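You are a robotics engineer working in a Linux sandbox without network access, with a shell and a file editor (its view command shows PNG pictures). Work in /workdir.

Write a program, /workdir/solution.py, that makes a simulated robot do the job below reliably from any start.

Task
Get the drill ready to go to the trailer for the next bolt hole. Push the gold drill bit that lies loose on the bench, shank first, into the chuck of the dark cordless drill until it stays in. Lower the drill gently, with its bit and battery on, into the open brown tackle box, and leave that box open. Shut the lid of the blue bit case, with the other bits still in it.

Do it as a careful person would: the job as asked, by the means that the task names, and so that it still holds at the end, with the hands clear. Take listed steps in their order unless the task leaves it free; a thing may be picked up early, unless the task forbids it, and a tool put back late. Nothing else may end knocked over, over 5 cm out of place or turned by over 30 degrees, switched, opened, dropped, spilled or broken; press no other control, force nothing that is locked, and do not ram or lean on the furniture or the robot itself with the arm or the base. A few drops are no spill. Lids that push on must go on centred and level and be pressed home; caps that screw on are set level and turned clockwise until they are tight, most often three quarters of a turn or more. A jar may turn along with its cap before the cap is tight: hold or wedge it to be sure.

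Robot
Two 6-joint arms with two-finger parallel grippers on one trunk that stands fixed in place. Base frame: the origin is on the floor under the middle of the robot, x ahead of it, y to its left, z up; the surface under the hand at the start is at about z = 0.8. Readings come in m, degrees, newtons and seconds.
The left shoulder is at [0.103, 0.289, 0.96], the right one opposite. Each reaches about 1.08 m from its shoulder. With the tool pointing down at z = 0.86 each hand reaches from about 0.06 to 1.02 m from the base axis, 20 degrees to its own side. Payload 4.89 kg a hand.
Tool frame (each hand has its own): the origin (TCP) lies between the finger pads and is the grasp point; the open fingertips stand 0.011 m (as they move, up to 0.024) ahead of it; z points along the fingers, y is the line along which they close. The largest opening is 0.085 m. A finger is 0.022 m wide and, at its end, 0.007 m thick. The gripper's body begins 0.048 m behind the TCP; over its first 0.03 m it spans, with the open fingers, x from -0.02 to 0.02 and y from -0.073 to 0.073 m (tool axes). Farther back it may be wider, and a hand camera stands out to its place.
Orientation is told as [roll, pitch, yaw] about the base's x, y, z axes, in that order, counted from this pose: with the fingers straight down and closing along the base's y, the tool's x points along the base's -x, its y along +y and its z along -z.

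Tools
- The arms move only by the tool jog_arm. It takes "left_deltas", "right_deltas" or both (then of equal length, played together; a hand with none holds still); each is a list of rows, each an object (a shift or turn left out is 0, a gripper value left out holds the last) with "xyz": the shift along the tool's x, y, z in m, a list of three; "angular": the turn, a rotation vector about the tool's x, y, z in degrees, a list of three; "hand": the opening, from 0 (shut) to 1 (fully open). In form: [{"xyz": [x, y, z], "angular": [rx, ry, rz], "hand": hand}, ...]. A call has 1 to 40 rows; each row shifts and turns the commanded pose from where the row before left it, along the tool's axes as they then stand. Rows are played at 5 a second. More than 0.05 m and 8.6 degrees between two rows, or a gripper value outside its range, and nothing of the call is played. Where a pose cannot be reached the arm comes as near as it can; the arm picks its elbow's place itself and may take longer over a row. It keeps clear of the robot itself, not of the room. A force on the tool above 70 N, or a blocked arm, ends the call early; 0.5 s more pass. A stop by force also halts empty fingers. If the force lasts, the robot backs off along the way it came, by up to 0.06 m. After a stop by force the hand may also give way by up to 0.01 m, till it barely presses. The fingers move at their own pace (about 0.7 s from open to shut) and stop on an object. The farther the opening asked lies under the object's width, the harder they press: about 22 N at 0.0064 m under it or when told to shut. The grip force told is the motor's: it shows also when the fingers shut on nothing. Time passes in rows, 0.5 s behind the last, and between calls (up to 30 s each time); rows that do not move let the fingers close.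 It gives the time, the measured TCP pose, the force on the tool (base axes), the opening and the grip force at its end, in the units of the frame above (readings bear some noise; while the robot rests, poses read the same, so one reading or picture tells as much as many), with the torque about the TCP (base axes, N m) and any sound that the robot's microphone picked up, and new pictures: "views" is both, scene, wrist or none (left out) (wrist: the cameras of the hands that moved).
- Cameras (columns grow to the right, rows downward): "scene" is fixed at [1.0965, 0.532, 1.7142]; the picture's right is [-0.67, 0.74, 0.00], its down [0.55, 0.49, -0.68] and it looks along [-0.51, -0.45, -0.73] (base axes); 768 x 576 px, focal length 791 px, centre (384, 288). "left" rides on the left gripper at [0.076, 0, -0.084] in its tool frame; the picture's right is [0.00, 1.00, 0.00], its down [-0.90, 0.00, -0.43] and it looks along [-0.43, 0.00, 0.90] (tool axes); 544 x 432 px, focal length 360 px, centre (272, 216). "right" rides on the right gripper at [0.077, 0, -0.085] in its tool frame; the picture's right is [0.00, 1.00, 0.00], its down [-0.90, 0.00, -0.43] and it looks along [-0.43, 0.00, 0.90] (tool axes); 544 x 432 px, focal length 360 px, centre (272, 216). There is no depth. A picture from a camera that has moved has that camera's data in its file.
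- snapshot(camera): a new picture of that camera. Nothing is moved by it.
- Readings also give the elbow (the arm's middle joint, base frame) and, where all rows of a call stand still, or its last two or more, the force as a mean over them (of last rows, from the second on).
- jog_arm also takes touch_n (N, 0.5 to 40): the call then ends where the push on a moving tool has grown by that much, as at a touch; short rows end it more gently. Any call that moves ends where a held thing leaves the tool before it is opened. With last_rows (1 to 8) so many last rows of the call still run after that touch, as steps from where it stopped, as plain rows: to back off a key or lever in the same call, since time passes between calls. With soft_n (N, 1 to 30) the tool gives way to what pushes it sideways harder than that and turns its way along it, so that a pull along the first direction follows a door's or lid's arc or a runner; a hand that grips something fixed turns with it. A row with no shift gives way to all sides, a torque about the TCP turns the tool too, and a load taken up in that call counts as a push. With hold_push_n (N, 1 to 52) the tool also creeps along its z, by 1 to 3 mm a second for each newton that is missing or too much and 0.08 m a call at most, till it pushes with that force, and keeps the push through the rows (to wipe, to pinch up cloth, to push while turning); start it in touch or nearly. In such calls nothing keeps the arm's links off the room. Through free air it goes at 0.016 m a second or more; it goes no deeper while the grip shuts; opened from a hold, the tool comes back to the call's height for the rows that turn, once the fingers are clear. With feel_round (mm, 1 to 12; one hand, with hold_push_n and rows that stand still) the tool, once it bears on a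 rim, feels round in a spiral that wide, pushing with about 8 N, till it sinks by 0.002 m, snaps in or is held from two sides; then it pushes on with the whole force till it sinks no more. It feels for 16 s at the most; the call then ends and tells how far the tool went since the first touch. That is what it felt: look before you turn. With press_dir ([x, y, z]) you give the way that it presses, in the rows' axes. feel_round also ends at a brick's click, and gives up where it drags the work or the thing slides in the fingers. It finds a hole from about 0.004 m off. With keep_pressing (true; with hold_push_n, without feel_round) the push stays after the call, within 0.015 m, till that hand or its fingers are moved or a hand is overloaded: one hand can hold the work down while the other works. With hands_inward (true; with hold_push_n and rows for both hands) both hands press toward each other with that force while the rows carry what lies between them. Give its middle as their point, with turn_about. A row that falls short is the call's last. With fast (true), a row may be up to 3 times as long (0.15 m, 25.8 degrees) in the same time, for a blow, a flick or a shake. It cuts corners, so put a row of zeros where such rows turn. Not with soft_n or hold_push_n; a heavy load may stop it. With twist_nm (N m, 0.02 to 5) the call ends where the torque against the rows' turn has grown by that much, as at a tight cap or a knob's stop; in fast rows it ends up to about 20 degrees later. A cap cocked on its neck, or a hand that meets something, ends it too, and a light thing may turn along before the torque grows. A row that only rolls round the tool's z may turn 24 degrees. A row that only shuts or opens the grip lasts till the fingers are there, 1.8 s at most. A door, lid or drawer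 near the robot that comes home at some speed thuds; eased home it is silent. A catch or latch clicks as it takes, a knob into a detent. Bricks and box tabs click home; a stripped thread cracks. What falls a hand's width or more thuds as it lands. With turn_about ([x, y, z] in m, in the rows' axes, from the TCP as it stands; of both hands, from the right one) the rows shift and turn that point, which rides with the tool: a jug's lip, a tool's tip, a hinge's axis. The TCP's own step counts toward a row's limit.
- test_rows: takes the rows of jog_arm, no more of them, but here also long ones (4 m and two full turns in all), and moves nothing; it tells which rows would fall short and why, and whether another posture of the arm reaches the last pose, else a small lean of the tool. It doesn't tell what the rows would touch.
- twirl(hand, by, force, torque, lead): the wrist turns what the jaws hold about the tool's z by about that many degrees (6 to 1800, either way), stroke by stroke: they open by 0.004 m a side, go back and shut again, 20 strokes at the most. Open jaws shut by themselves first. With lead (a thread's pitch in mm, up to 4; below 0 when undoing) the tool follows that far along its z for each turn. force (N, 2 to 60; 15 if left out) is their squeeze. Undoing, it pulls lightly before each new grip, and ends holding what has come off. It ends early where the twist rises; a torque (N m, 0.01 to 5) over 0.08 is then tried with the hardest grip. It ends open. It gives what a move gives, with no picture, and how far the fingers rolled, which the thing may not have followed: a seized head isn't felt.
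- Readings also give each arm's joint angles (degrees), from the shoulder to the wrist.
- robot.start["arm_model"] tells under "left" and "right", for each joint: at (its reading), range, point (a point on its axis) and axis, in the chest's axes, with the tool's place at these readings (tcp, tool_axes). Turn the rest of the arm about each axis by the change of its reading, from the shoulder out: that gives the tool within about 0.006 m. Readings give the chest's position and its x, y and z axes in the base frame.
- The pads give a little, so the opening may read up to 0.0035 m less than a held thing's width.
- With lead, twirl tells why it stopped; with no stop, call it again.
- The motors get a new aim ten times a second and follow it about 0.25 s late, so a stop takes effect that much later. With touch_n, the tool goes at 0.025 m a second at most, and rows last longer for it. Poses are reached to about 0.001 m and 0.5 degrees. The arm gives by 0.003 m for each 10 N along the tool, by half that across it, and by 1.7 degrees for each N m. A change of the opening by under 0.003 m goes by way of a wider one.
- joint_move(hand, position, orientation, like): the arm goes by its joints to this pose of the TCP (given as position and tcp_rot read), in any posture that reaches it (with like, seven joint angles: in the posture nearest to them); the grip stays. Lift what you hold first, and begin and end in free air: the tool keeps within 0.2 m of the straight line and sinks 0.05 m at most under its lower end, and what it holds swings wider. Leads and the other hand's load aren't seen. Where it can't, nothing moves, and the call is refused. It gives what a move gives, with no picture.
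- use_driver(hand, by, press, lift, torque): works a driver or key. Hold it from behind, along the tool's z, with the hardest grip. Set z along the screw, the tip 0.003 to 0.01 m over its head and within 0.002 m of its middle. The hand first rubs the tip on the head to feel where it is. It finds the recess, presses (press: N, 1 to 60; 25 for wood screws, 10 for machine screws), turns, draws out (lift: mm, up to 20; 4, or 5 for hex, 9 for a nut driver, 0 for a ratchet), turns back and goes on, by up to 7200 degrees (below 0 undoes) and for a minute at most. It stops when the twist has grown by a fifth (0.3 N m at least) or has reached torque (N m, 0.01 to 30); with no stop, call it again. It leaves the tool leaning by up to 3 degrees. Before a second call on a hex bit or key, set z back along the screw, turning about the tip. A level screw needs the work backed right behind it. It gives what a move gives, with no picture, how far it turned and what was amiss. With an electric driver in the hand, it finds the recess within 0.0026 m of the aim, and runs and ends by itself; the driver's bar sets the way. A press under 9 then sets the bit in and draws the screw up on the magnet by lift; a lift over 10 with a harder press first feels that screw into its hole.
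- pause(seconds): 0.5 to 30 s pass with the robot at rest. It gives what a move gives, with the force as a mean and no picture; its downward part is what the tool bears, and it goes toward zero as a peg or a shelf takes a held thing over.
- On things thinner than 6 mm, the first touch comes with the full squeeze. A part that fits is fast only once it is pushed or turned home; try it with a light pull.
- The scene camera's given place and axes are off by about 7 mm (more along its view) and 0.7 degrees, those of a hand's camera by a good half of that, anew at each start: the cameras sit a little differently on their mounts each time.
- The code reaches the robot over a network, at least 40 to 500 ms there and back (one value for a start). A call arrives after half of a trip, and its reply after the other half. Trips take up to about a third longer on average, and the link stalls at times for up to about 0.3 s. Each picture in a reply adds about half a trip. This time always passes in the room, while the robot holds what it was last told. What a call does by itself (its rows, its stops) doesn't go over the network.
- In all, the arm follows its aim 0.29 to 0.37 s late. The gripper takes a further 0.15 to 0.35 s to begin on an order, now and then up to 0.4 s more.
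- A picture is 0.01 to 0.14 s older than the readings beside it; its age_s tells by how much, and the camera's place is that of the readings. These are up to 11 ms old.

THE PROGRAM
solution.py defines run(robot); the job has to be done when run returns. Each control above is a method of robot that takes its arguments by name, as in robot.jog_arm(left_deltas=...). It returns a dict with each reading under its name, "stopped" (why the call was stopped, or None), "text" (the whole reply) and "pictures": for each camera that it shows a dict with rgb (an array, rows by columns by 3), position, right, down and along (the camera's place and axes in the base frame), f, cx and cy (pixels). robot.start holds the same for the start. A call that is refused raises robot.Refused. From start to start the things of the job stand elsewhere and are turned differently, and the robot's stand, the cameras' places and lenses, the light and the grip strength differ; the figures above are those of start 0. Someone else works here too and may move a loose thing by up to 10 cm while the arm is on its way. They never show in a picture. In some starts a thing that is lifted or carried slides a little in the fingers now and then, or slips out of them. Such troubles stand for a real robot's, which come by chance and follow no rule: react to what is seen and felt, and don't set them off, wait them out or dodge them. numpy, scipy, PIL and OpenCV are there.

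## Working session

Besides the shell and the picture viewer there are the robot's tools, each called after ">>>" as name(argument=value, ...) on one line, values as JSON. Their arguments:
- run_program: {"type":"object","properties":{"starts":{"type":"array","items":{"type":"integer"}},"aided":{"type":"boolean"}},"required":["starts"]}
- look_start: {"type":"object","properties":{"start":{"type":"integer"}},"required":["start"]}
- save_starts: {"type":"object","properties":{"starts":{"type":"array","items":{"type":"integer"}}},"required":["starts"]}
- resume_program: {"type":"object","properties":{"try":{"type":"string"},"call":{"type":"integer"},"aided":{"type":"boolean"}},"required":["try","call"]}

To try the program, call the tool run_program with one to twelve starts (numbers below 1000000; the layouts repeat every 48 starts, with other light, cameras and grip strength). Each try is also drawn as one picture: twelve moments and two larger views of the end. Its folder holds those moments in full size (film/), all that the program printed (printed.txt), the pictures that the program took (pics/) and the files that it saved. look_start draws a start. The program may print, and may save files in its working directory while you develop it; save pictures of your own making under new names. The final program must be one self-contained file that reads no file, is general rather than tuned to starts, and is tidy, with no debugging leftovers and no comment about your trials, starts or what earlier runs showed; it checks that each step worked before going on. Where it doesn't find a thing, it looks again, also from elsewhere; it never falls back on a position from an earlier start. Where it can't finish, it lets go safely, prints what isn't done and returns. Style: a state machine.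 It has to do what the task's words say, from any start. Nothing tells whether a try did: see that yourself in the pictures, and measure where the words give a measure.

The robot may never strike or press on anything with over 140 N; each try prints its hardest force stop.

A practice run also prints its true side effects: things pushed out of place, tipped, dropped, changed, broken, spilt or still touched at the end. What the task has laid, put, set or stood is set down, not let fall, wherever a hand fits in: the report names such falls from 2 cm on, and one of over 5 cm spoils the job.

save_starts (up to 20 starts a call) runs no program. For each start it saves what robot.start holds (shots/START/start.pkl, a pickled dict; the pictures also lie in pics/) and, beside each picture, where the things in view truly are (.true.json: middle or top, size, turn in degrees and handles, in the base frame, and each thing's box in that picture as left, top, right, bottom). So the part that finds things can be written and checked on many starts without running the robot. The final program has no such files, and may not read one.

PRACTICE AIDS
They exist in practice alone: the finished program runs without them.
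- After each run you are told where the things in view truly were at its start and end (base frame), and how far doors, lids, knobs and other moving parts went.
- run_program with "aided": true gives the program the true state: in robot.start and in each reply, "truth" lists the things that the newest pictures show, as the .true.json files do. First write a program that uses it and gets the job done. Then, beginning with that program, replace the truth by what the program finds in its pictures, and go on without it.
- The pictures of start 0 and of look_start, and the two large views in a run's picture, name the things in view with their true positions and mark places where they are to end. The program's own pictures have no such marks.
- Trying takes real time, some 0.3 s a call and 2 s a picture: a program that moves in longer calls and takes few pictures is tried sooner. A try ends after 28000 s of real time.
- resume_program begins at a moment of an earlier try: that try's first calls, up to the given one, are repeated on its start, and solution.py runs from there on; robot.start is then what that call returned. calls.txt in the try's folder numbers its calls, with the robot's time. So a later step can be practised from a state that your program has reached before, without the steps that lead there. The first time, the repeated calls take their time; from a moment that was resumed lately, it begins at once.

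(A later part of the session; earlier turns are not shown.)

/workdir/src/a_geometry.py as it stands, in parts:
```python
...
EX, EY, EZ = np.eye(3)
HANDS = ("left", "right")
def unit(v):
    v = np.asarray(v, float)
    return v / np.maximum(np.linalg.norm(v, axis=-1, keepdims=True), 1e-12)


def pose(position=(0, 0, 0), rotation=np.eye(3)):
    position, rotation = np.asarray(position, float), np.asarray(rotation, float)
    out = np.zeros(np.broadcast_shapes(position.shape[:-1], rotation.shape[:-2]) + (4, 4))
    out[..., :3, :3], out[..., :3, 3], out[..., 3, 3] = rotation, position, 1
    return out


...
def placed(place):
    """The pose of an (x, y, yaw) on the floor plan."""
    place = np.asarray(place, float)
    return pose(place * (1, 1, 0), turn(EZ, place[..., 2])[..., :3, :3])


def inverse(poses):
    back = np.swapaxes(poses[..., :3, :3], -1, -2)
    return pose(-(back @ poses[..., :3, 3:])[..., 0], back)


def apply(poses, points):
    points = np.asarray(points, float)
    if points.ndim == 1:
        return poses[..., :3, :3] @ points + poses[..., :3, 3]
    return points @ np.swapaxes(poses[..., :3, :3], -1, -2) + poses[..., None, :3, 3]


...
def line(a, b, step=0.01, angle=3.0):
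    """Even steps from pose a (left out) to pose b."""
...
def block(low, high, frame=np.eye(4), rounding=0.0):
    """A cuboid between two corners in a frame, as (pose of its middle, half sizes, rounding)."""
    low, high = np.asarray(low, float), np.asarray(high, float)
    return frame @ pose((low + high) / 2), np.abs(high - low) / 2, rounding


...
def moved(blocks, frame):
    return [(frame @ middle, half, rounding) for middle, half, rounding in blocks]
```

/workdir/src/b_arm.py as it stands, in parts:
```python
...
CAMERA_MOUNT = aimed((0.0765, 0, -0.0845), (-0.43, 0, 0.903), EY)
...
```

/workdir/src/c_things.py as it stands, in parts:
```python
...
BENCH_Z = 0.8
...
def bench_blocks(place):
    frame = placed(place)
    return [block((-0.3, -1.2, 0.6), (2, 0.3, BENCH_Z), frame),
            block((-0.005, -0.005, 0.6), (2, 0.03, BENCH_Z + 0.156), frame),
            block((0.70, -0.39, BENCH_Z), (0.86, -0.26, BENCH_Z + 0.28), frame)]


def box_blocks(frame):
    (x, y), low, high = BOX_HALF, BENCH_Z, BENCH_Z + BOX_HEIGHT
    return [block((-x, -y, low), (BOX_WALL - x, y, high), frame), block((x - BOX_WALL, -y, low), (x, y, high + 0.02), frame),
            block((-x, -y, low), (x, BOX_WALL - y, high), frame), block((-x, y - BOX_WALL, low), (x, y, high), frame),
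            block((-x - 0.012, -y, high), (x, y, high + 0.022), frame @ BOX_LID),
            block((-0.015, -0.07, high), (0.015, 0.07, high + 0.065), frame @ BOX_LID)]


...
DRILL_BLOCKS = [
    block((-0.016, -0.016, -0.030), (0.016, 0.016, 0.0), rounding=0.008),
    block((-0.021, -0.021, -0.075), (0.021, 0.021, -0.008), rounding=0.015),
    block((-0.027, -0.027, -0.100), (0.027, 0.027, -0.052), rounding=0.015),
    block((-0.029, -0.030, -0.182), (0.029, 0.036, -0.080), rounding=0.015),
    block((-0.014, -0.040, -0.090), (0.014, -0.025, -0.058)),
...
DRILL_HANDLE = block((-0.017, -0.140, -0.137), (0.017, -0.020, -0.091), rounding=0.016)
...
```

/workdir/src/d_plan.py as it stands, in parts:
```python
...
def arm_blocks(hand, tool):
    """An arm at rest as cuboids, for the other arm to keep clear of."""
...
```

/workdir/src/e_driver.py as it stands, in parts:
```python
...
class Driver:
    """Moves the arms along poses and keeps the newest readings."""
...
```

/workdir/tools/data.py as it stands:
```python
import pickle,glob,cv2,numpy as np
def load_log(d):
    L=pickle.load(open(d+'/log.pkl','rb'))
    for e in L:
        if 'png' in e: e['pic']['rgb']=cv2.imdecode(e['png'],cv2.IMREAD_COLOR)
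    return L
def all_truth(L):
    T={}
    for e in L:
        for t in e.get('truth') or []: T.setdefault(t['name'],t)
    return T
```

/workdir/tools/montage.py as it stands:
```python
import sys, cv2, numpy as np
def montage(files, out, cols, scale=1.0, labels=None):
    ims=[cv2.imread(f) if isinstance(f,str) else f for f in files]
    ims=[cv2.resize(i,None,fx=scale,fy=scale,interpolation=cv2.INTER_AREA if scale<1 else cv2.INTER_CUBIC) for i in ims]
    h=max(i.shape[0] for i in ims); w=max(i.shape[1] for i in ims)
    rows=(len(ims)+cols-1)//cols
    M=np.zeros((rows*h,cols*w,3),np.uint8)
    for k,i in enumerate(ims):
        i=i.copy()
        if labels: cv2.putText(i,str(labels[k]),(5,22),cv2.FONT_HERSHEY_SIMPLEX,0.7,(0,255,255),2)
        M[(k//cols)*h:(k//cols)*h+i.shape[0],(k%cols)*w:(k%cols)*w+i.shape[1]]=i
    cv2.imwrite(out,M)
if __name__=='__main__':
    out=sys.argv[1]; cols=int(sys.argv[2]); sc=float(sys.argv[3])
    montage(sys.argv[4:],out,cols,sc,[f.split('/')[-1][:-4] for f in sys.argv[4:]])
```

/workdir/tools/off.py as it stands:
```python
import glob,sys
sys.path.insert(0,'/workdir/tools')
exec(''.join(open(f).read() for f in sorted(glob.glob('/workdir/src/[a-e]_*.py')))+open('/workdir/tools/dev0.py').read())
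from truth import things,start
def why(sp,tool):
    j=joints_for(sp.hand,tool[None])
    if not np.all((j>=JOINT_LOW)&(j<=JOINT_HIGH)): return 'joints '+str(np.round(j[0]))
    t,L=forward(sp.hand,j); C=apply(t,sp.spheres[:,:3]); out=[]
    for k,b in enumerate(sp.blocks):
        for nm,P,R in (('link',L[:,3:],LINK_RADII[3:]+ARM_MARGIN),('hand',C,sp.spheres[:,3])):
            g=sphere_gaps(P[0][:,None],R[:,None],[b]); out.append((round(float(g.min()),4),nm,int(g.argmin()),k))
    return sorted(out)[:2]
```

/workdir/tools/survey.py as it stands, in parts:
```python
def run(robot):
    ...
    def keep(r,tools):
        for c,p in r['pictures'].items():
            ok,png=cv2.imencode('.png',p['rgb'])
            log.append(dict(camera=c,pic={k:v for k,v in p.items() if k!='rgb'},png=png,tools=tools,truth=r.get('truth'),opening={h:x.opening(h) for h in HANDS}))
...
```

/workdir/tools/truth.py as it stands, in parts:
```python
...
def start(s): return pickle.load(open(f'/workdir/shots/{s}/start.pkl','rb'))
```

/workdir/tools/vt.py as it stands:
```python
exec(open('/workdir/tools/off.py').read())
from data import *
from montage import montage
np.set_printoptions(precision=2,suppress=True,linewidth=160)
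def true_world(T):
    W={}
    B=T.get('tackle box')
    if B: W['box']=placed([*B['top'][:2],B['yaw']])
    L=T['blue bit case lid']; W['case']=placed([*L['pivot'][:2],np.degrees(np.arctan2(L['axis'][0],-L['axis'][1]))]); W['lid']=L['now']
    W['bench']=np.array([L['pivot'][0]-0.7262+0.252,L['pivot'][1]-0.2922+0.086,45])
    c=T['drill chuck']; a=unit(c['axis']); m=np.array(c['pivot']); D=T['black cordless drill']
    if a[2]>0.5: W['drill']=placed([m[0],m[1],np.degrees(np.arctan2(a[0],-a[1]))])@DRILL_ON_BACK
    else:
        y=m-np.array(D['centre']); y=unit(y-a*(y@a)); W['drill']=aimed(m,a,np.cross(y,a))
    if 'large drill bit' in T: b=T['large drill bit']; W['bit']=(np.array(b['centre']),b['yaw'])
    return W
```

```bash
cd /workdir; cat > src/f_views.py <<'E'
# ======================================================================================
# Pictures, and the cameras' true places.
# ======================================================================================

MOUNT_ERROR = {"left": (0.003, 0.3), "right": (0.003, 0.3), "scene": (0.007, 0.6)}


def stated_pose(picture):
    return pose(picture["position"], np.column_stack([picture[k] for k in ("right", "down", "along")]))


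class View:
    """A picture with the pose of what holds its camera; `mounts` tells how each camera sits on that."""

    def __init__(self, camera, picture, holder, mounts):
        self.camera, self.holder, self.mounts = camera, holder, mounts
        self.rgb = np.asarray(picture["rgb"], np.uint8)
        self.focal, self.middle = picture["f"], np.array([picture["cx"], picture["cy"]]) - 0.5
        self.size = np.array(self.rgb.shape[1::-1])

    @property
    def frame(self):
        return self.holder @ self.mounts[self.camera]

    def project(self, points):
        """The pixels of points, and their depths."""
        seen = apply(inverse(self.frame), points)
        depth = seen[..., 2]
        return self.middle + self.focal * seen[..., :2] / np.maximum(depth, 1e-3)[..., None], depth

    def rays(self, pixels):
        flat = (np.asarray(pixels, float) - self.middle) / self.focal
        return unit(np.concatenate([flat, np.ones_like(flat[..., :1])], axis=-1) @ self.frame[:3, :3].T)

    def on_level(self, pixels, z):
        """Where the rays of pixels meet the level plane at a height."""
        rays, origin = self.rays(pixels), self.frame[:3, 3]
        return origin + rays * (z - origin[2]) / np.minimum(rays[..., 2:], -1e-3)
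E
cat > tmp/o1.py <<'E'
exec(open('/workdir/tools/vt.py').read())
exec(open('/workdir/src/f_views.py').read())
def corners(b):
    f,h,r=b; return apply(f,np.array(list(itertools.product(*[(-k,k) for k in h]))))
E=[(i,j) for i in range(8) for j in range(i) if bin(i^j).count('1')==1]
def draw(v,im,blocks,col,S):
    for b in blocks:
        uv,d=v.project(corners(b))
        for i,j in E:
            if d[i]>0.02 and d[j]>0.02: cv2.line(im,tuple(((uv[i]+.5)*S).astype(int).tolist()),tuple(((uv[j]+.5)*S).astype(int).tolist()),col,1,cv2.LINE_AA)
ims=[]
for s,ks in ((54,(0,4,7)),(55,(5,8,9))):
    L=load_log(f'runs/015_start{s}'); W=true_world(all_truth(L))
    for k in ks:
        e=L[k]; v=View(e['camera'],e['pic'],stated_pose(e['pic']),{e['camera']:np.eye(4)})
        S=680/v.size[0]; im=cv2.resize(v.rgb[:,:,::-1],None,fx=S,fy=S)
        draw(v,im,box_blocks(W['box']),(0,255,0),S); draw(v,im,bench_blocks(W['bench'])[2:]+[block((0,0,0.8),(0.8,0.025,0.95),placed(W['bench']))],(255,255,0),S)
        ims.append(im)
montage(ims,'tmp/m.png',3)
E
python3 tmp/o1.py
```

```text
(no output)
```

View /workdir/tmp/m.png

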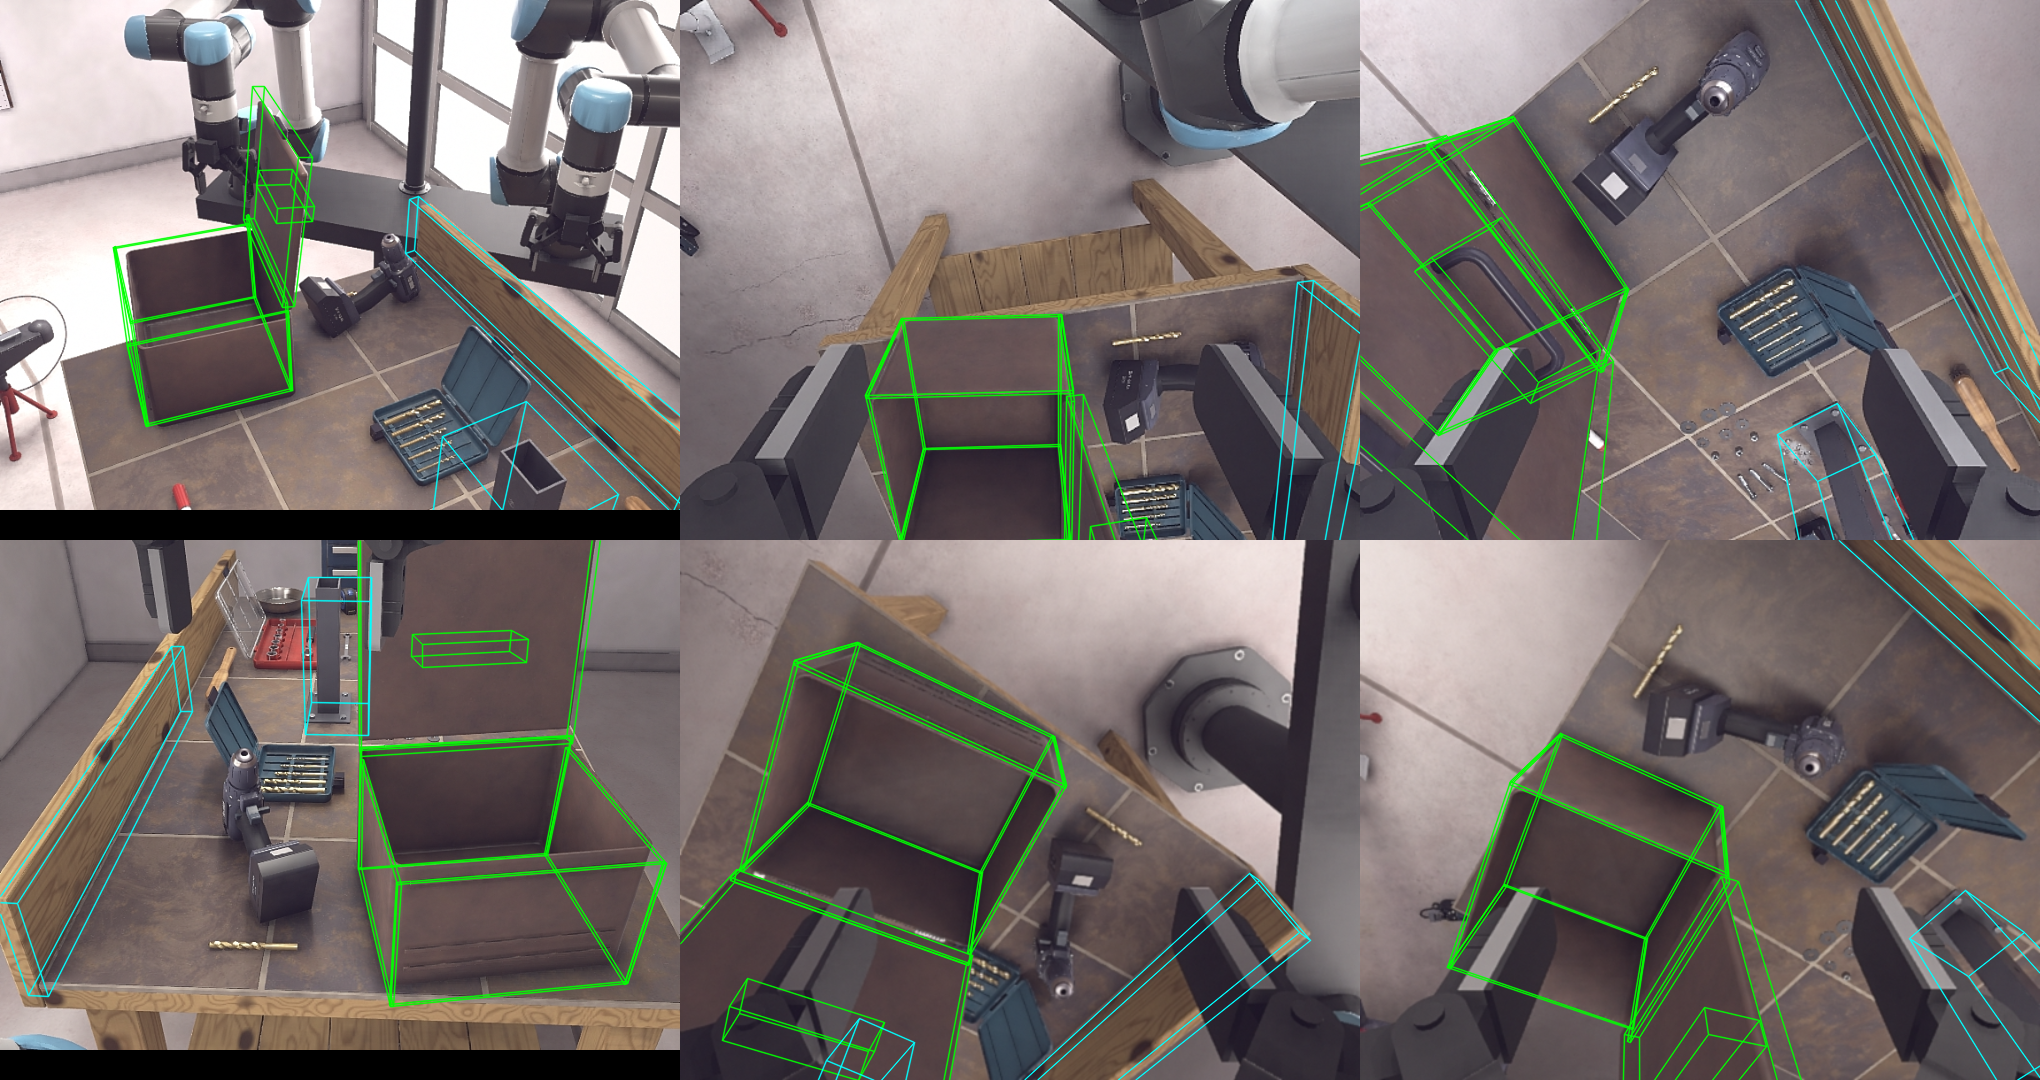

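```bash
cd /workdir; cat >> src/f_views.py <<'E'

    def outline(self, points, mask=None, value=1):
        """Fills the picture of the convex hull of points into a mask."""
        mask = np.zeros(self.rgb.shape[:2], np.uint8) if mask is None else mask
        seen = apply(inverse(self.frame), points)
        ahead, behind = seen[seen[:, 2] > 0.02], seen[seen[:, 2] <= 0.02]
        if len(ahead):
            share = (ahead[:, None, 2:] - 0.02) / (ahead[:, None, 2:] - behind[:, 2:])
            seen = np.vstack([ahead, (ahead[:, None] + share * (behind - ahead[:, None])).reshape(-1, 3)])
            pixels = self.middle + self.focal * seen[:, :2] / seen[:, 2:]
            cv2.fillConvexPoly(mask, cv2.convexHull(np.round(pixels * 8).astype(np.int32)), value, shift=3)
        return mask


def corners(solid, grown=0.0):
    frame, half, _ = solid
    return apply(frame, list(itertools.product(*[(-h - grown, h + grown) for h in half])))


def correction(values):
    return pose(values[:3], Rotation.from_rotvec(values[3:], degrees=True).as_matrix())


class Calibration:
    """Finds how the cameras truly sit from the pattern of the bench top, seen from several sides."""

    CELL, CORNER, SIZE = 0.0015, np.array([0.15, -0.55]), (700, 740)

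    def __init__(self, mounts):
        self.mounts, self.stated = mounts, dict(mounts)
        self.views, self.matches = [], []

    def level_points(self, cells):
        return np.concatenate([self.CORNER + self.CELL * cells, np.full(cells.shape[:-1] + (1,), BENCH_Z)], -1)

    def flattened(self, view):
        """The bare bench top as seen from straight above, with even contrast, and where that is valid."""
        cells = np.stack(np.meshgrid(*map(np.arange, self.SIZE)), axis=-1)
        points = self.level_points(cells)
        pixels, depth = view.project(points)
        pixels = pixels.astype(np.float32)
        coarseness = depth ** 2 / view.focal / (view.frame[2, 3] - BENCH_Z)
        valid = cv2.remap(view.bare, pixels, None, cv2.INTER_NEAREST) & (depth > 0.05) & (coarseness < 0.003)
        grey = np.log(cv2.GaussianBlur(view.rgb.astype(np.float32).mean(axis=2), (0, 0), 0.6) + 10)
        flat = cv2.remap(grey, pixels, None, cv2.INTER_LINEAR)
        band = cv2.GaussianBlur(flat, (0, 0), 1.3) - cv2.GaussianBlur(flat, (0, 0), 4)
        return band * valid, cv2.erode(valid, np.ones((29, 29), np.uint8))

    def match(self, a, b):
        """The pixels in two views of the same spots on the bench top."""
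        (one, valid), (other, also) = a.flat, b.flat
        spots = cv2.goodFeaturesToTrack(one, 60, 0.02, 14, mask=valid & also, blockSize=15) if np.any(valid & also) else None
        found = []
        for x, y in [] if spots is None else spots[:, 0].astype(int):
            if min(x, y) >= 26 and x < self.SIZE[0] - 26 and y < self.SIZE[1] - 26:
                likeness = cv2.matchTemplate(other[y - 26:y + 27, x - 26:x + 27],
                                             one[y - 12:y + 13, x - 12:x + 13], cv2.TM_CCOEFF_NORMED)
                _, best, _, (u, v) = cv2.minMaxLoc(likeness)
                if best > 0.75 and 0 < u < 28 and 0 < v < 28:
                    near = likeness[v - 1:v + 2, u - 1:u + 2].astype(float)
                    slope = np.array([near[1, 2] - near[1, 0], near[2, 1] - near[0, 1]]) / 2
                    cross = (near[2, 2] + near[0, 0] - near[0, 2] - near[2, 0]) / 4
                    bend = -np.array([[near[1, 2] + near[1, 0] - 2 * best, cross],
                                      [cross, near[2, 1] + near[0, 1] - 2 * best]])
                    if np.linalg.eigvalsh(bend)[0] > 0.015:
                        found.append([(x, y), (x + u - 14, y + v - 14) + np.linalg.solve(bend, slope)])
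        points = self.level_points(np.reshape(found, (-1, 2, 2)))
        return a, b, a.project(points[:, 0])[0], b.project(points[:, 1])[0]

    def misfits(self, values):
        for camera, own in zip(self.stated, values.reshape(-1, 6)):
            self.mounts[camera] = self.stated[camera] @ correction(own * np.repeat(MOUNT_ERROR[camera], 3))
        apart = [(a.on_level(p, BENCH_Z) - b.on_level(q, BENCH_Z))[:, :2].ravel() for a, b, p, q in self.matches]
        return np.concatenate([0.7 * values] + [d / 0.0005 for d in apart])

    def solve(self, views):
        self.values = np.zeros(18)
        for _ in range(2):
            for view in views:
                view.flat = self.flattened(view)
            self.matches = [self.match(a, b) for a, b in itertools.combinations(views, 2)]
            self.matches = [m for m in self.matches if len(m[2])]
            self.values = least_squares(self.misfits, self.values, loss="soft_l1", max_nfev=15).x
            self.values = least_squares(self.misfits, self.values, loss="cauchy", max_nfev=15).x
            return_value = self.misfits(self.values)
        return return_value
E
cat >> tools/vt.py <<'E'
exec(''.join(open(f).read() for f in sorted(glob.glob('/workdir/src/[f-h]_*.py'))))
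def views_of(L,stated=False):
    mounts={}; V=[]
    for e in L:
        c=e['camera']
        if c=='scene': mounts[c]=np.eye(4); holder=stated_pose(e['pic'])
        else:
            holder=e['tools'][c] if not stated else stated_pose(e['pic'])@inverse(CAMERA_MOUNT)
            mounts.setdefault(c,inverse(holder)@stated_pose(e['pic']))
        v=View(c,e['pic'],holder,mounts); v.tools=e['tools']; v.opening=e['opening']; V.append(v)
    return V,mounts
def true_bare(v,W):
    F=placed(W['bench'])
    m=v.outline(corners(block((0.01,-0.80,0.8),(1.2,-0.0,0.8),F)))
    for b in box_blocks(W['box'])+bench_blocks(W['bench'])[1:]+moved(DRILL_BLOCKS+[DRILL_HANDLE],W['drill'])+[block((-0.07,-0.09,0.8),(0,0.09,0.96),W['case']),block((0,-0.09,0.8),(0.16,0.09,0.825),W['case'])]:
        v.outline(corners(b,0.008),m,0)
    v.outline(corners(block((-.134,-.15,.8),(.134,.15,.99),W['box'])),m,0)
    if 'bit' in W: v.outline(corners(block((-.01,-.065,.8),(.01,.065,.81),placed([*W['bit'][0][:2],W['bit'][1]]))),m,0)
    for h in HANDS:
        if h!=v.camera:
            for b in arm_blocks(h,v.tools[h]): v.outline(corners(b),m,0)
        else:
            for s in (-1,1): v.outline(corners(block((-0.014,s*0.040,-0.06),(0.016,s*0.07,0.014),v.tools[h])),m,0)
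    v.bare=m
E
cat > tmp/c1.py <<'E'
exec(open('/workdir/tools/vt.py').read())
import time
for d in sorted(glob.glob('/workdir/runs/015_start*'))[:8]:
  L=load_log(d); W=true_world(all_truth(L))
  for stated in (False,True):
    V,m=views_of(L,stated)
    for v in V: true_bare(v,W)
    C=Calibration(m); t=time.time(); r=C.solve(V)[18:]*0.5
    print(d[-2:],stated,len(r)//2,'med %.2f 90%% %.2f'%(np.median(abs(r)),np.percentile(abs(r),90)),'%.1fs'%(time.time()-t),*[(c[0],x*np.repeat(MOUNT_ERROR[c],3)*[1000,1000,1000,1,1,1]) for c,x in zip(C.stated,C.values.reshape(3,6)) if c!='scene'])
montage([np.dstack([np.clip(128+v.flat[0]*1500,0,255).astype(np.uint8)]*3) for v in V],'tmp/m.png',5,0.5)
E
python3 tmp/c1.py
```

```text
49 False 65 med 0.17 90% 0.75 5.3s ('r', array([ 2.8 , -1.28,  4.91, -0.1 ,  0.22, -0.32])) ('l', array([-8.88,  0.07, -3.7 ,  0.54,  0.13, -0.2 ]))
49 True 61 med 0.17 90% 0.95 5.4s ('r', array([ 5.15, -0.47,  6.49, -0.18, -0.01, -0.45])) ('l', array([-12.57,  -1.58,  -1.37,   0.33,   0.43,  -0.33]))
52 False 714 med 0.27 90% 0.80 6.0s ('r', array([ 3.24, -4.82, -1.35, -0.03, -0.21,  0.13])) ('l', array([ 3.46, -3.71,  0.7 ,  0.41,  0.08,  0.33]))
52 True 707 med 0.25 90% 0.71 7.4s ('r', array([-0.29, -2.76,  0.14,  0.01,  0.05,  0.09])) ('l', array([ 0.97, -2.26,  2.38,  0.41,  0.2 ,  0.31]))
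53 False 173 med 0.24 90% 0.83 6.0s ('r', array([ 0.68, -1.4 ,  0.05, -0.14,  0.27, -0.03])) ('l', array([-2.88, -3.45, -3.08,  0.26,  0.45, -0.14]))
53 True 169 med 0.24 90% 0.92 6.6s ('r', array([-1.82, -2.67, -0.67, -0.26,  0.3 , -0.2 ])) ('l', array([-4.51, -5.39, -3.81,  0.2 ,  0.44, -0.31]))
54 False 135 med 0.20 90% 0.72 5.4s ('r', array([-8.2 , -1.14,  5.76, -0.12,  0.53, -0.11])) ('l', array([-0.52,  0.16,  4.59, -0.29, -0.25, -0.17]))
54 True 138 med 0.19 90% 0.64 5.1s ('r', array([-7.84, -1.57,  5.03, -0.08,  0.49,  0.03])) ('l', array([-4.38, -4.78,  4.51, -0.62,  0.07,  0.05]))
55 False 241 med 0.22 90% 0.69 4.9s ('r', array([-4.23,  0.09, -8.43,  0.03,  0.52, -0.01])) ('l', array([-0.3 ,  1.79, -0.15, -0.06,  0.12, -0.08]))
55 True 236 med 0.23 90% 0.69 5.8s ('r', array([-2.19, -2.21, -7.7 , -0.13,  0.37, -0.01])) ('l', array([-0.68,  0.73,  0.58, -0.09,  0.1 , -0.08]))
56 False 396 med 0.24 90% 0.94 8.1s ('r', array([-6.1 , -2.64,  2.  ,  0.29,  0.1 , -0.32])) ('l', array([-0.92, -3.57, -1.4 ,  0.2 ,  0.07, -0.41]))
56 True 403 med 0.26 90% 0.96 8.2s ('r', array([-5.71, -1.96,  2.65,  0.29,  0.13, -0.15])) ('l', array([-1.16, -0.06, -0.16,  0.36,  0.1 , -0.28]))
57 False 285 med 0.23 90% 0.84 8.1s ('r', array([ 1.63, -2.88,  4.6 , -0.04, -0.43,  0.3 ])) ('l', array([-2.64,  5.64, -6.23,  0.42,  0.25,  0.26]))
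57 True 291 med 0.27 90% 0.94 9.5s ('r', array([ 0.54, -2.13,  6.3 ,  0.04, -0.24,  0.39])) ('l', array([-1.1 ,  3.81, -5.96,  0.29,  0.14,  0.36]))
58 False 301 med 0.24 90% 0.88 7.3s ('r', array([-0.94,  2.32, -0.98, -0.14,  0.11, -0.12])) ('l', array([ 0.29, -0.17, -3.6 ,  0.12, -0.19,  0.15]))
58 True 303 med 0.24 90% 0.83 7.5s ('r', array([-1.82,  2.9 ,  0.06, -0.14,  0.16, -0.13])) ('l', array([-1.68,  0.22, -1.46,  0.07, -0.1 ,  0.17]))
```

```bash
cd /workdir; cat > tmp/c2.py <<'E'
exec(open('/workdir/tools/vt.py').read())
ims=[]
for s in (52,54):
  L=load_log(f'runs/015_start{s}'); V,m=views_of(L)
  for h in ('right',):
    vs=[v for v in V if v.camera==h]
    M=np.median([v.rgb for v in vs],0).astype(np.uint8)
    S=3; im=cv2.resize(M[250:,:,::-1],None,fx=S,fy=S,interpolation=cv2.INTER_CUBIC)
    v=vs[0]
    for sg in (-1,1):
        P=apply(v.holder,[(0.011,sg*0.0425,-0.0265),(0.011,sg*0.0425,0.011),(-0.011,sg*0.0425,0.011),(-0.011,sg*0.0425,-0.0265)])
        uv=(v.project(P)[0]+0.5-(0,250))*S
        cv2.polylines(im,[uv.astype(np.int32)],True,(0,255,0),1)
    ims.append(np.clip(im*1.5,0,255).astype(np.uint8))
montage(ims,'tmp/m.png',1)
E
python3 tmp/c2.py
```

```text
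(no output)
```

View /workdir/tmp/m.png

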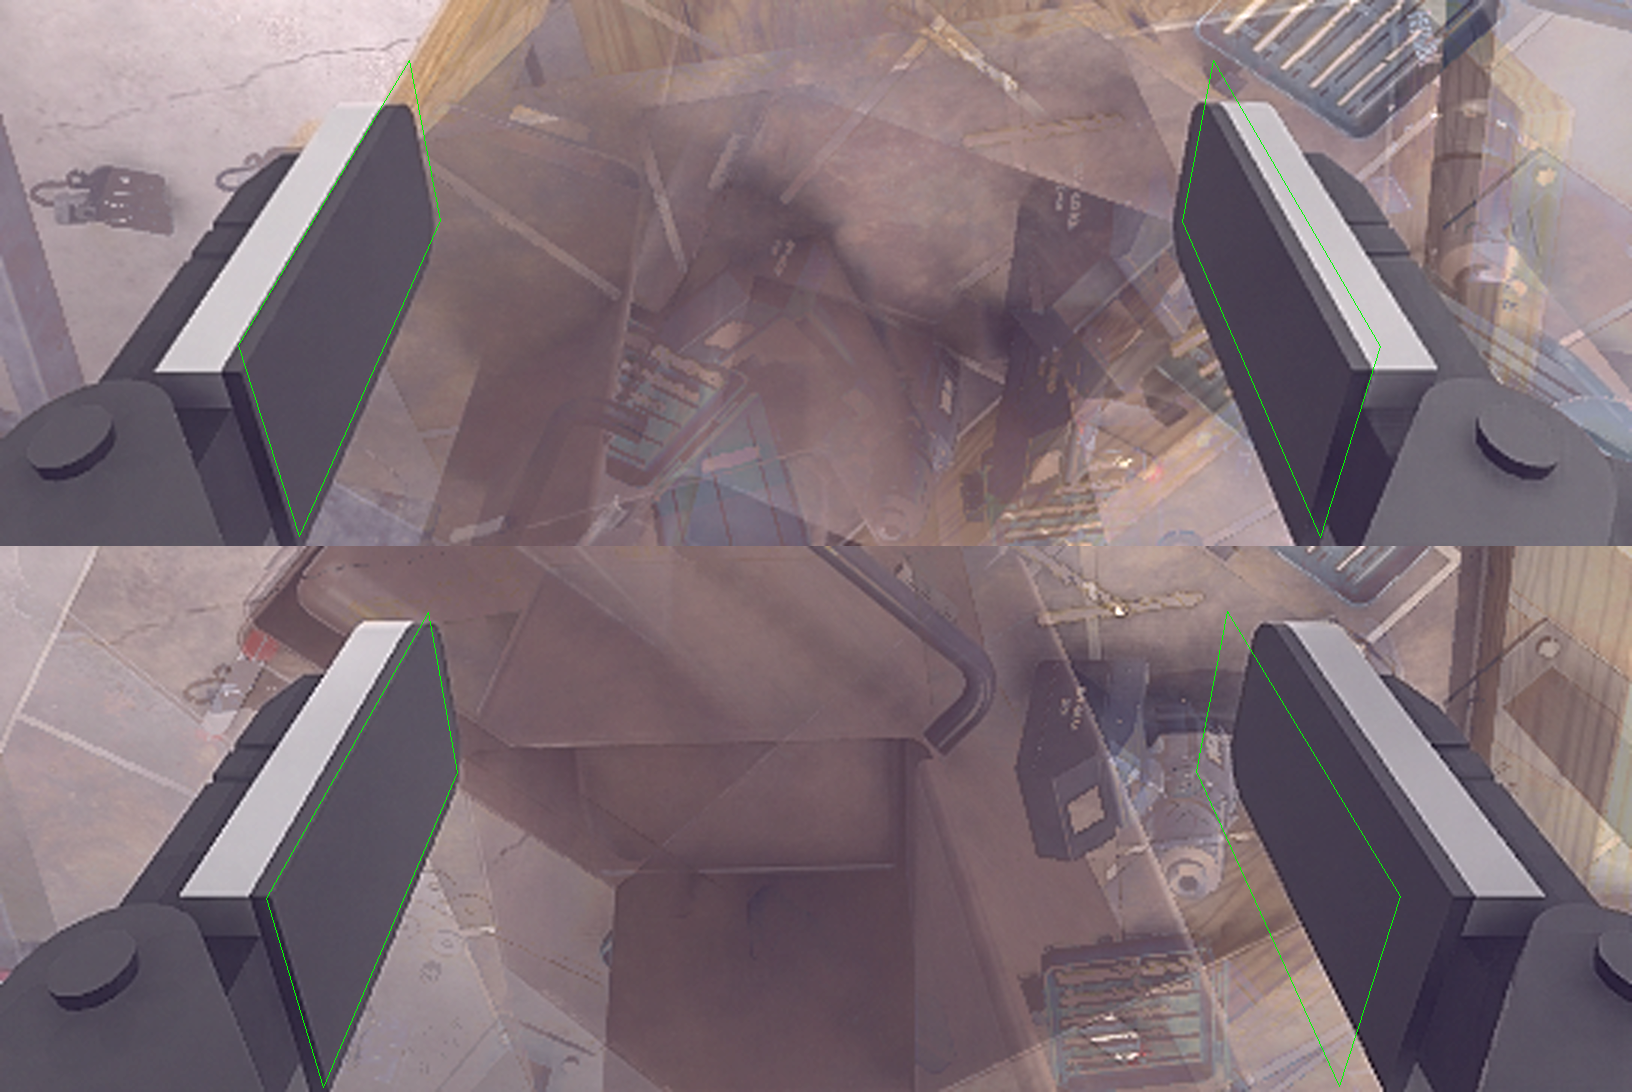

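```bash
cd /workdir; cat > tmp/c3.py <<'E'
exec(open('/workdir/tools/vt.py').read())
def sample(image,pixels): return map_coordinates(image,[pixels[...,1],pixels[...,0]],order=1,mode='nearest')
def strip_edges(d):
    yi,yo,zn,zf,x=d
    P=[];N=[]
    for s in (-1,1):
        for z in np.linspace(zn+0.003,zf-0.002,10): P.append((x,s*yi,z)); N.append((0,-s,0))
        for z in np.linspace(zn+0.003,zf-0.009,8): P.append((x,s*yo,z)); N.append((0,s,0))
        for y in np.linspace(yi+0.0015,yo-0.0015,5): P.append((x,s*y,zn)); N.append((0,0,-1))
    P=np.array(P);N=np.array(N,float); return P,N,np.cross(N,EX)
D=[0.0438,0.0498,-0.0265,0.0075,0.011]
class R: pass
obs=[]
for s in range(48):
    r=R(); r.start=start(s); d=Driver(r)
    for h in HANDS:
        m={h:pose((0.0769,0,-0.08465),CAMERA_MOUNT[:3,:3])}; M0=m[h]; v=View(h,r.start['pictures'][h],np.eye(4),m)
        g=np.log(cv2.GaussianBlur(v.rgb.astype(np.float32).mean(2),(0,0),0.8)+10)
        P,N,T=strip_edges(D)
        sh=np.array(list(itertools.product(np.arange(-0.011,0.0111,0.001),repeat=3)))
        sc=np.minimum(sample(g,v.project(P-0.0012*N-sh[:,None])[0])-sample(g,v.project(P+0.0012*N-sh[:,None])[0]),0.6).mean(1)
        m[h]=pose(sh[sc.argmax()])@M0
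        for it in range(2):
            p=v.project(P)[0]; t=unit(v.project(P+1e-4*T)[0]-p); n=t[:,::-1]*(1,-1); n*=np.sign(np.sum(n*(v.project(P+1e-4*N)[0]-p),1))[:,None]
            st=np.arange(-5,5.01,0.25); pr=sample(np.exp(g),p[:,None]+st[:,None]*n[:,None]); gr=(pr[:,:-4]-pr[:,4:]); w=np.maximum(gr-0.6*gr.max(1,keepdims=True),0)
            off=(w*st[2:-2]).sum(1)/w.sum(1); q=p+off[:,None]*n
            def res(x):
                m[h]=M0@correction(x*np.repeat((0.003,0.3),3)); return np.concatenate([np.sum((v.project(P)[0]-q)*n,1)/0.3,x])
            x=least_squares(res,np.zeros(6),loss='soft_l1').x; rr=res(x)
        obs.append((v,M0,q,n,x)); 
        if s<5: print(s,h,round(sc.max(),2),x*np.repeat((3,0.3),3),np.std(rr[:-6])*0.3)
X=np.array([o[4] for o in obs]); print(X.mean(0)*np.repeat((3,0.3),3),X.std(0)*np.repeat((3,0.3),3))
from scipy.sparse import lil_matrix
def res(p):
    P,N,T=strip_edges(list(p[:3]*1e-3)+[D[3],0.011]); out=[]
    for (v,M0,q,n,_),x in zip(obs,p[3:].reshape(-1,6)):
        v.mounts[v.camera]=M0@correction(x*np.repeat((0.003,0.3),3))
        a=v.project(P)[0]; t=unit(v.project(P+1e-4*T)[0]-a); d=q-a
        out+=[(d[:,0]*t[:,1]-d[:,1]*t[:,0])/0.3,x]
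    return np.concatenate(out)
J=lil_matrix((52*96,3+6*96)); J[:,:3]=1
for k in range(96): J[52*k:52*k+52,3+6*k:9+6*k]=1
r=least_squares(res,np.concatenate([np.array(D[:3])*1e3,X.ravel()]),jac_sparsity=J,loss='soft_l1',max_nfev=40)
X=r.x[3:].reshape(-1,6); print(r.x[:3],X.mean(0)*np.repeat((3,0.3),3),X.std(0)*np.repeat((3,0.3),3),np.median(abs(r.fun))*0.3, np.abs(X[:,:3]).max(0)*3)
print(r.fun.reshape(96,52).mean(0)*0.3)
E
python3 tmp/c3.py
```

```text
0 left 0.6 [-1.23 -5.36 -9.09 -1.41  0.    0.15] 0.6616635008490241
0 right 0.6 [-1.85 -3.57  2.68 -1.06 -0.08 -0.15] 0.6920483187879458
1 left 0.6 [ 2.77 -0.6  -1.06 -1.15  0.03  0.14] 0.7060737315256195
1 right 0.6 [-1.15 -0.98 -3.69 -1.21 -0.11 -0.19] 0.6646406074717938
2 left 0.6 [-0.4  -5.04 -4.13 -1.48  0.07  0.2 ] 0.7705546100643216
2 right 0.6 [ 1.6   0.1  -6.48 -1.41 -0.08 -0.26] 0.6200242913979007
3 left 0.6 [ 4.07  1.99  3.49 -1.67  0.01 -0.16] 0.7225207308128254
3 right 0.6 [ 0.54 -4.03 -3.11 -1.88  0.11  0.53] 0.7697916682710157
4 left 0.6 [ 3.26 -5.47  0.75 -1.05  0.12  0.05] 0.6717200002014542
4 right 0.6 [-0.74 -2.1   9.08 -1.59 -0.03  0.02] 0.8660218012168838
[ 0.05 -2.29 -0.34 -1.44 -0.01 -0.01] [2.6  2.62 5.   0.27 0.12 0.22]
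[ 43.39  48.44 -26.28] [ 0.09  0.47  0.84  0.01 -0.03 -0.01] [2.58 2.59 4.91 0.2  0.22 0.23] 0.06182762416317703 [ 5.93  5.66 12.63]
[-0.01 -0.01 -0.   -0.01  0.   -0.01 -0.01 -0.02 -0.01  0.1  -0.03 -0.02 -0.    0.01  0.04  0.04  0.05 -0.04 -0.01 -0.    0.    0.01  0.01  0.08  0.04 -0.
 -0.03 -0.01 -0.01 -0.02 -0.03 -0.01  0.12 -0.04 -0.02 -0.01 -0.    0.06  0.02  0.03 -0.03 -0.01  0.   -0.    0.01  0.    0.01  0.05  0.08  0.01 -0.03 -0.01]
```

```bash
cd /workdir; python3 - <<'E'
s=open('src/f_views.py').read()
s=s[:s.index('class Calibration')]
s=s.replace('MOUNT_ERROR = {"left": (0.003, 0.3), "right": (0.003, 0.3), "scene": (0.007, 0.6)}','MOUNT_ERROR = np.array([0.003, 0.003, 0.005, 0.35, 0.35, 0.35])\nSTRIP_X, STRIP_Y, STRIP_Z = 0.011, (0.04339, 0.04844), (-0.02628, 0.0075)')
s+='''def sample(image, pixels):
    return map_coordinates(image, [pixels[..., 1], pixels[..., 0]], order=1, mode="nearest")


def grey(rgb, blur):
    return cv2.GaussianBlur(rgb.astype(np.float32).mean(axis=2), (0, 0), blur) + 10


def steepest_fall(image, pixels, normals, reach):
    """Along each normal, how far off the image falls most steeply, and by how much a pixel."""
    steps = np.arange(-reach - 0.5, reach + 0.6, 0.25)
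    profiles = sample(image, pixels[:, None] + steps[:, None] * normals[:, None])
    falls, steps = profiles[:, :-4] - profiles[:, 4:], steps[2:-2]
    weights = np.maximum(falls - 0.6 * falls.max(axis=1, keepdims=True), 0) + 1e-9
    weights *= np.abs(steps - steps[falls.argmax(axis=1), None]) < 3
    return weights @ steps / weights.sum(axis=1), falls.max(axis=1)


class Calibration:
    """Finds how the hand cameras truly sit: from the bright strips on the open fingers, and from
    the pattern of the bench top as seen from several sides."""

    CELL, CORNER, SIZE = 0.0015, np.array([0.15, -0.55]), (700, 740)

    def __init__(self, mounts):
        self.mounts, self.stated, self.values = mounts, dict(mounts), np.zeros(12)
        self.strips, self.flats, self.matches = [], [], []

    def add_fingers(self, view):
        """Takes in a view with fully open fingers."""
        (inner, outer), (near, far) = STRIP_Y, STRIP_Z
        edges = [(y, z, dy, dz) for y, z, dy, dz in
                 [(inner, z, -1, 0) for z in np.linspace(near + 0.003, far - 0.002, 10)]
                 + [(outer, z, 1, 0) for z in np.linspace(near + 0.003, far - 0.009, 8)]
                 + [(y, near, 0, -1) for y in np.linspace(inner + 0.0015, outer - 0.0015, 5)]]
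        points = np.array([(STRIP_X, side * y, z) for side in (-1, 1) for y, z, _, _ in edges])
        outward = np.array([(0, side * dy, dz) for side in (-1, 1) for _, _, dy, dz in edges])

        def pixels_of(spots):
            return view.project(apply(view.holder, spots))[0]

        image = grey(view.rgb, 0.8)
        shifts = np.array(list(itertools.product(np.arange(-0.015, 0.0151, 0.001), repeat=3)))[:, None]
        inside, outside = (sample(image, pixels_of(points + k * outward + shifts)) for k in (-0.0012, 0.0012))
        contrast = np.minimum(inside / outside, 2.5).mean(axis=1)
        if contrast.max() > 1.4:
            spots = points + shifts[contrast.argmax()]
            pixels = pixels_of(spots)
            normals = unit(pixels_of(spots + 1e-4 * np.cross(outward, EX)) - pixels)[:, ::-1] * (1, -1)
            normals *= np.sign(np.sum(normals * (pixels_of(spots + 1e-4 * outward) - pixels), axis=1))[:, None]
            pixels += steepest_fall(image, pixels, normals, 6)[0][:, None] * normals
            self.strips.append((view, apply(view.holder, points), apply(view.holder, points + np.cross(outward, EX) * 1e-4), pixels))

    def level_points(self, cells):
        return np.concatenate([self.CORNER + self.CELL * cells, np.full(cells.shape[:-1] + (1,), BENCH_Z)], -1)

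    def add_bench(self, view, bare):
        """Takes in a view, with a mask of where it shows the bare bench top."""
        plan = np.array([(self.CELL, 0, self.CORNER[0]), (0, self.CELL, self.CORNER[1]), (0, 0, BENCH_Z), (0, 0, 1)])
        lens = np.column_stack([view.focal * EX, view.focal * EY, (*view.middle, 1), np.zeros(3)])
        warp = lens @ inverse(view.frame) @ plan
        steep = view.rays(np.moveaxis(np.indices(view.size), 0, -1).swapaxes(0, 1))[..., 2] < -0.62
        flat, valid = (cv2.warpPerspective(image, warp, self.SIZE, flags=cv2.WARP_INVERSE_MAP + cv2.INTER_LINEAR)
                       for image in (np.log(grey(view.rgb, 0.6)), bare & steep))
        pattern = cv2.GaussianBlur(flat, (0, 0), 1.3) - cv2.GaussianBlur(flat, (0, 0), 4)
        valid = cv2.erode(valid, np.ones((27, 27), np.uint8), borderValue=0)
        for earlier, other, also, other_warp in self.flats[:10]:
            cells = self.same_spots(pattern, other, valid & also)
            if len(cells):
                self.matches.append((view, cv2.perspectiveTransform(cells[:, :1], warp)[:, 0],
                                     earlier, cv2.perspectiveTransform(cells[:, 1:], other_warp)[:, 0]))
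        self.flats.append((view, pattern, valid, warp))

    @staticmethod
    def same_spots(one, other, valid):
        """Pairs of cells that show the same spot in two patterns."""
        spots = cv2.goodFeaturesToTrack(one, 40, 0.02, 14, mask=valid, blockSize=15) if valid.any() else None
        pairs = []
        for x, y in [] if spots is None else spots[:, 0].astype(int):
            likeness = cv2.matchTemplate(cv2.getRectSubPix(other, (45, 45), (int(x), int(y))),
                                         one[y - 12:y + 13, x - 12:x + 13], cv2.TM_CCOEFF_NORMED)
            _, best, _, (u, v) = cv2.minMaxLoc(likeness)
            if best > 0.75 and 0 < u < 20 and 0 < v < 20:
                near = likeness[v - 1:v + 2, u - 1:u + 2].astype(float)
                slope = np.array([near[1, 2] - near[1, 0], near[2, 1] - near[0, 1]]) / 2
                cross = (near[2, 2] + near[0, 0] - near[0, 2] - near[2, 0]) / 4
                bend = -np.array([[near[1, 2] + near[1, 0] - 2 * best, cross],
                                  [cross, near[2, 1] + near[0, 1] - 2 * best]])
                if np.linalg.eigvalsh(bend)[0] > 0.015:
                    pairs.append([(x, y), (x + u - 10, y + v - 10) + np.linalg.solve(bend, slope)])
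        return np.array(pairs, float)

    def misfits(self, values):
        for hand, own in zip(HANDS, values.reshape(2, 6)):
            self.mounts[hand] = self.stated[hand] @ correction(own * MOUNT_ERROR)
        misfits = [0.7 * values]
        for view, points, further, pixels in self.strips:
            expected = view.project(points)[0]
            along, off = unit(view.project(further)[0] - expected), pixels - expected
            misfits.append((off[:, 0] * along[:, 1] - off[:, 1] * along[:, 0]) / 0.4)
        for one, pixels, other, others in self.matches:
            apart = one.on_level(pixels, BENCH_Z) - other.on_level(others, BENCH_Z)
            misfits.append(apart[:, :2].ravel() / (0.0003 * np.sqrt(4 + len(apart))))
        return np.concatenate(misfits)

    def solve(self):
        self.values = least_squares(self.misfits, self.values, loss="soft_l1", max_nfev=25).x
        return self.misfits(self.values)
'''
open('src/f_views.py','w').write(s)
s=open('tools/vt.py').read()
s=s.replace("""        if c=='scene': mounts[c]=np.eye(4); holder=stated_pose(e['pic'])
""","""        if c=='scene': continue
""").replace("    v.bare=m\n","""    return m
def calibrated(d,stated=False):
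    L=load_log(d); W=true_world(all_truth(L)); V,m=views_of(L,stated); C=Calibration(m)
    for v in V[:2]: C.add_fingers(v)
    C.solve(); C.first=C.values.copy()
    for v in V: C.add_bench(v,true_bare(v,W))
    C.solve(); return V,W,C
""")
open('tools/vt.py','w').write(s)
E
cat > tmp/c1.py <<'E'
exec(open('/workdir/tools/vt.py').read())
import time
K=np.tile(MOUNT_ERROR*[1000,1000,1000,1,1,1],2)
for d in sorted(glob.glob('/workdir/runs/015_start*'))[:12]:
  for stated in (False,True):
    t=time.time(); V,W,C=calibrated(d,stated)
    r=np.concatenate([(a.on_level(p,0.8)-b.on_level(q,0.8))[:,:2].ravel() for a,p,b,q in C.matches])*1000
    print(d[-2:],int(stated),len(r)//2,'med %.2f 90%% %.2f'%(np.median(abs(r)),np.percentile(abs(r),90)),'%.1fs'%(time.time()-t),C.values*K)
E
python3 tmp/c1.py
```

```text
49 0 55 med 0.50 90% 1.16 2.7s [-4.18 -1.03 -2.12  0.41 -0.23 -0.23  4.51 -1.54  7.58 -0.15  0.13 -0.25]
49 1 54 med 0.51 90% 1.30 3.2s [-4.36 -0.63 -2.28  0.43 -0.19 -0.19  4.68 -1.06  7.56 -0.14  0.12 -0.2 ]
52 0 823 med 0.54 90% 1.13 4.2s [ 2.46 -2.59  2.26  0.45  0.14  0.32  1.2  -2.14 -0.85  0.16 -0.06  0.19]
52 1 829 med 0.32 90% 0.81 3.9s [ 2.03 -2.34  2.5   0.41  0.13  0.26  1.64 -1.35 -0.57  0.11 -0.09  0.06]
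53 0 150 med 0.39 90% 1.13 3.2s [ 0.17 -2.61 -2.25  0.33  0.22 -0.31 -0.23 -0.18  1.28 -0.06  0.36 -0.04]
53 1 147 med 0.54 90% 1.45 3.1s [-0.68 -2.93 -2.44  0.35  0.17 -0.32 -0.95  0.35  1.38 -0.07  0.3  -0.13]
54 0 63 med 0.41 90% 1.08 2.8s [ 1.05  1.48  5.48 -0.19 -0.34 -0.1  -2.07  2.01  4.61  0.11  0.02 -0.09]
54 1 61 med 0.50 90% 1.12 2.9s [ 0.34  0.84  4.92 -0.18 -0.28 -0.09 -3.72  2.26  4.35  0.12  0.18 -0.13]
55 0 229 med 0.56 90% 1.33 3.9s [ 0.05  3.49  2.67  0.04  0.1  -0.13 -1.49  0.07 -5.53 -0.04  0.39 -0.04]
55 1 211 med 0.39 90% 0.98 3.3s [ 0.32  2.32  2.26  0.02  0.03 -0.11 -2.23 -0.75 -6.31 -0.04  0.43 -0.  ]
56 0 202 med 0.52 90% 1.30 3.4s [-0.81 -0.63  0.47  0.35  0.08 -0.3  -4.91 -0.98  4.23  0.34  0.05 -0.22]
56 1 206 med 0.44 90% 1.11 2.9s [-1.43 -0.54  0.45  0.3   0.13 -0.27 -5.05 -0.36  4.04  0.37  0.08 -0.16]
57 0 177 med 0.63 90% 1.60 2.7s [-0.09  4.99 -4.54  0.36  0.03  0.24  1.9   1.07  7.19  0.22 -0.42  0.28]
57 1 182 med 0.54 90% 1.34 2.9s [ 0.19  4.97 -4.55  0.36  0.03  0.32  2.63  0.82  6.75  0.23 -0.41  0.33]
58 0 289 med 0.64 90% 1.44 3.2s [ 0.04 -0.27  0.06  0.09 -0.16  0.07  0.4   2.26  2.27 -0.21  0.03 -0.13]
58 1 292 med 0.42 90% 1.14 3.0s [-0.38 -0.32 -0.17  0.04 -0.2   0.08 -0.52  2.21  1.99 -0.23  0.07 -0.15]
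59 0 248 med 0.53 90% 1.35 3.3s [-2.11 -0.39  1.43 -0.3   0.53  0.23  0.42  3.94  1.03  0.27 -0.   -0.5 ]
59 1 262 med 0.37 90% 1.16 3.0s [-2.36 -1.35  0.87 -0.35  0.58  0.24 -0.4   3.67  0.53  0.23  0.06 -0.44]
73 0 450 med 0.55 90% 1.24 3.3s [ 6.55  2.84 -0.79 -0.38  0.52 -0.22  0.28  1.89  2.76  0.35  0.11  0.04]
73 1 444 med 0.41 90% 1.16 3.3s [ 7.11  2.64 -1.04 -0.34  0.45 -0.22  0.89  1.    2.23  0.28  0.05  0.07]
76 0 209 med 0.47 90% 1.15 3.3s [ 0.28  3.23  8.16  0.23  0.12 -0.09 -3.6  -1.99 -2.09 -0.15  0.34 -0.41]
76 1 214 med 0.39 90% 1.02 3.1s [ 0.49  3.69  8.17  0.24  0.02 -0.08 -2.52 -2.03 -2.18 -0.22  0.19 -0.4 ]
78 0 595 med 0.73 90% 1.62 3.4s [ 0.05 -1.07  1.17 -0.12 -0.13  0.18 -4.87  0.83  0.09 -0.37  0.17  0.01]
78 1 577 med 0.32 90% 0.83 3.0s [-0.21 -0.73  1.36 -0.18 -0.11  0.1  -4.39  1.54  0.02 -0.46  0.14 -0.03]
```

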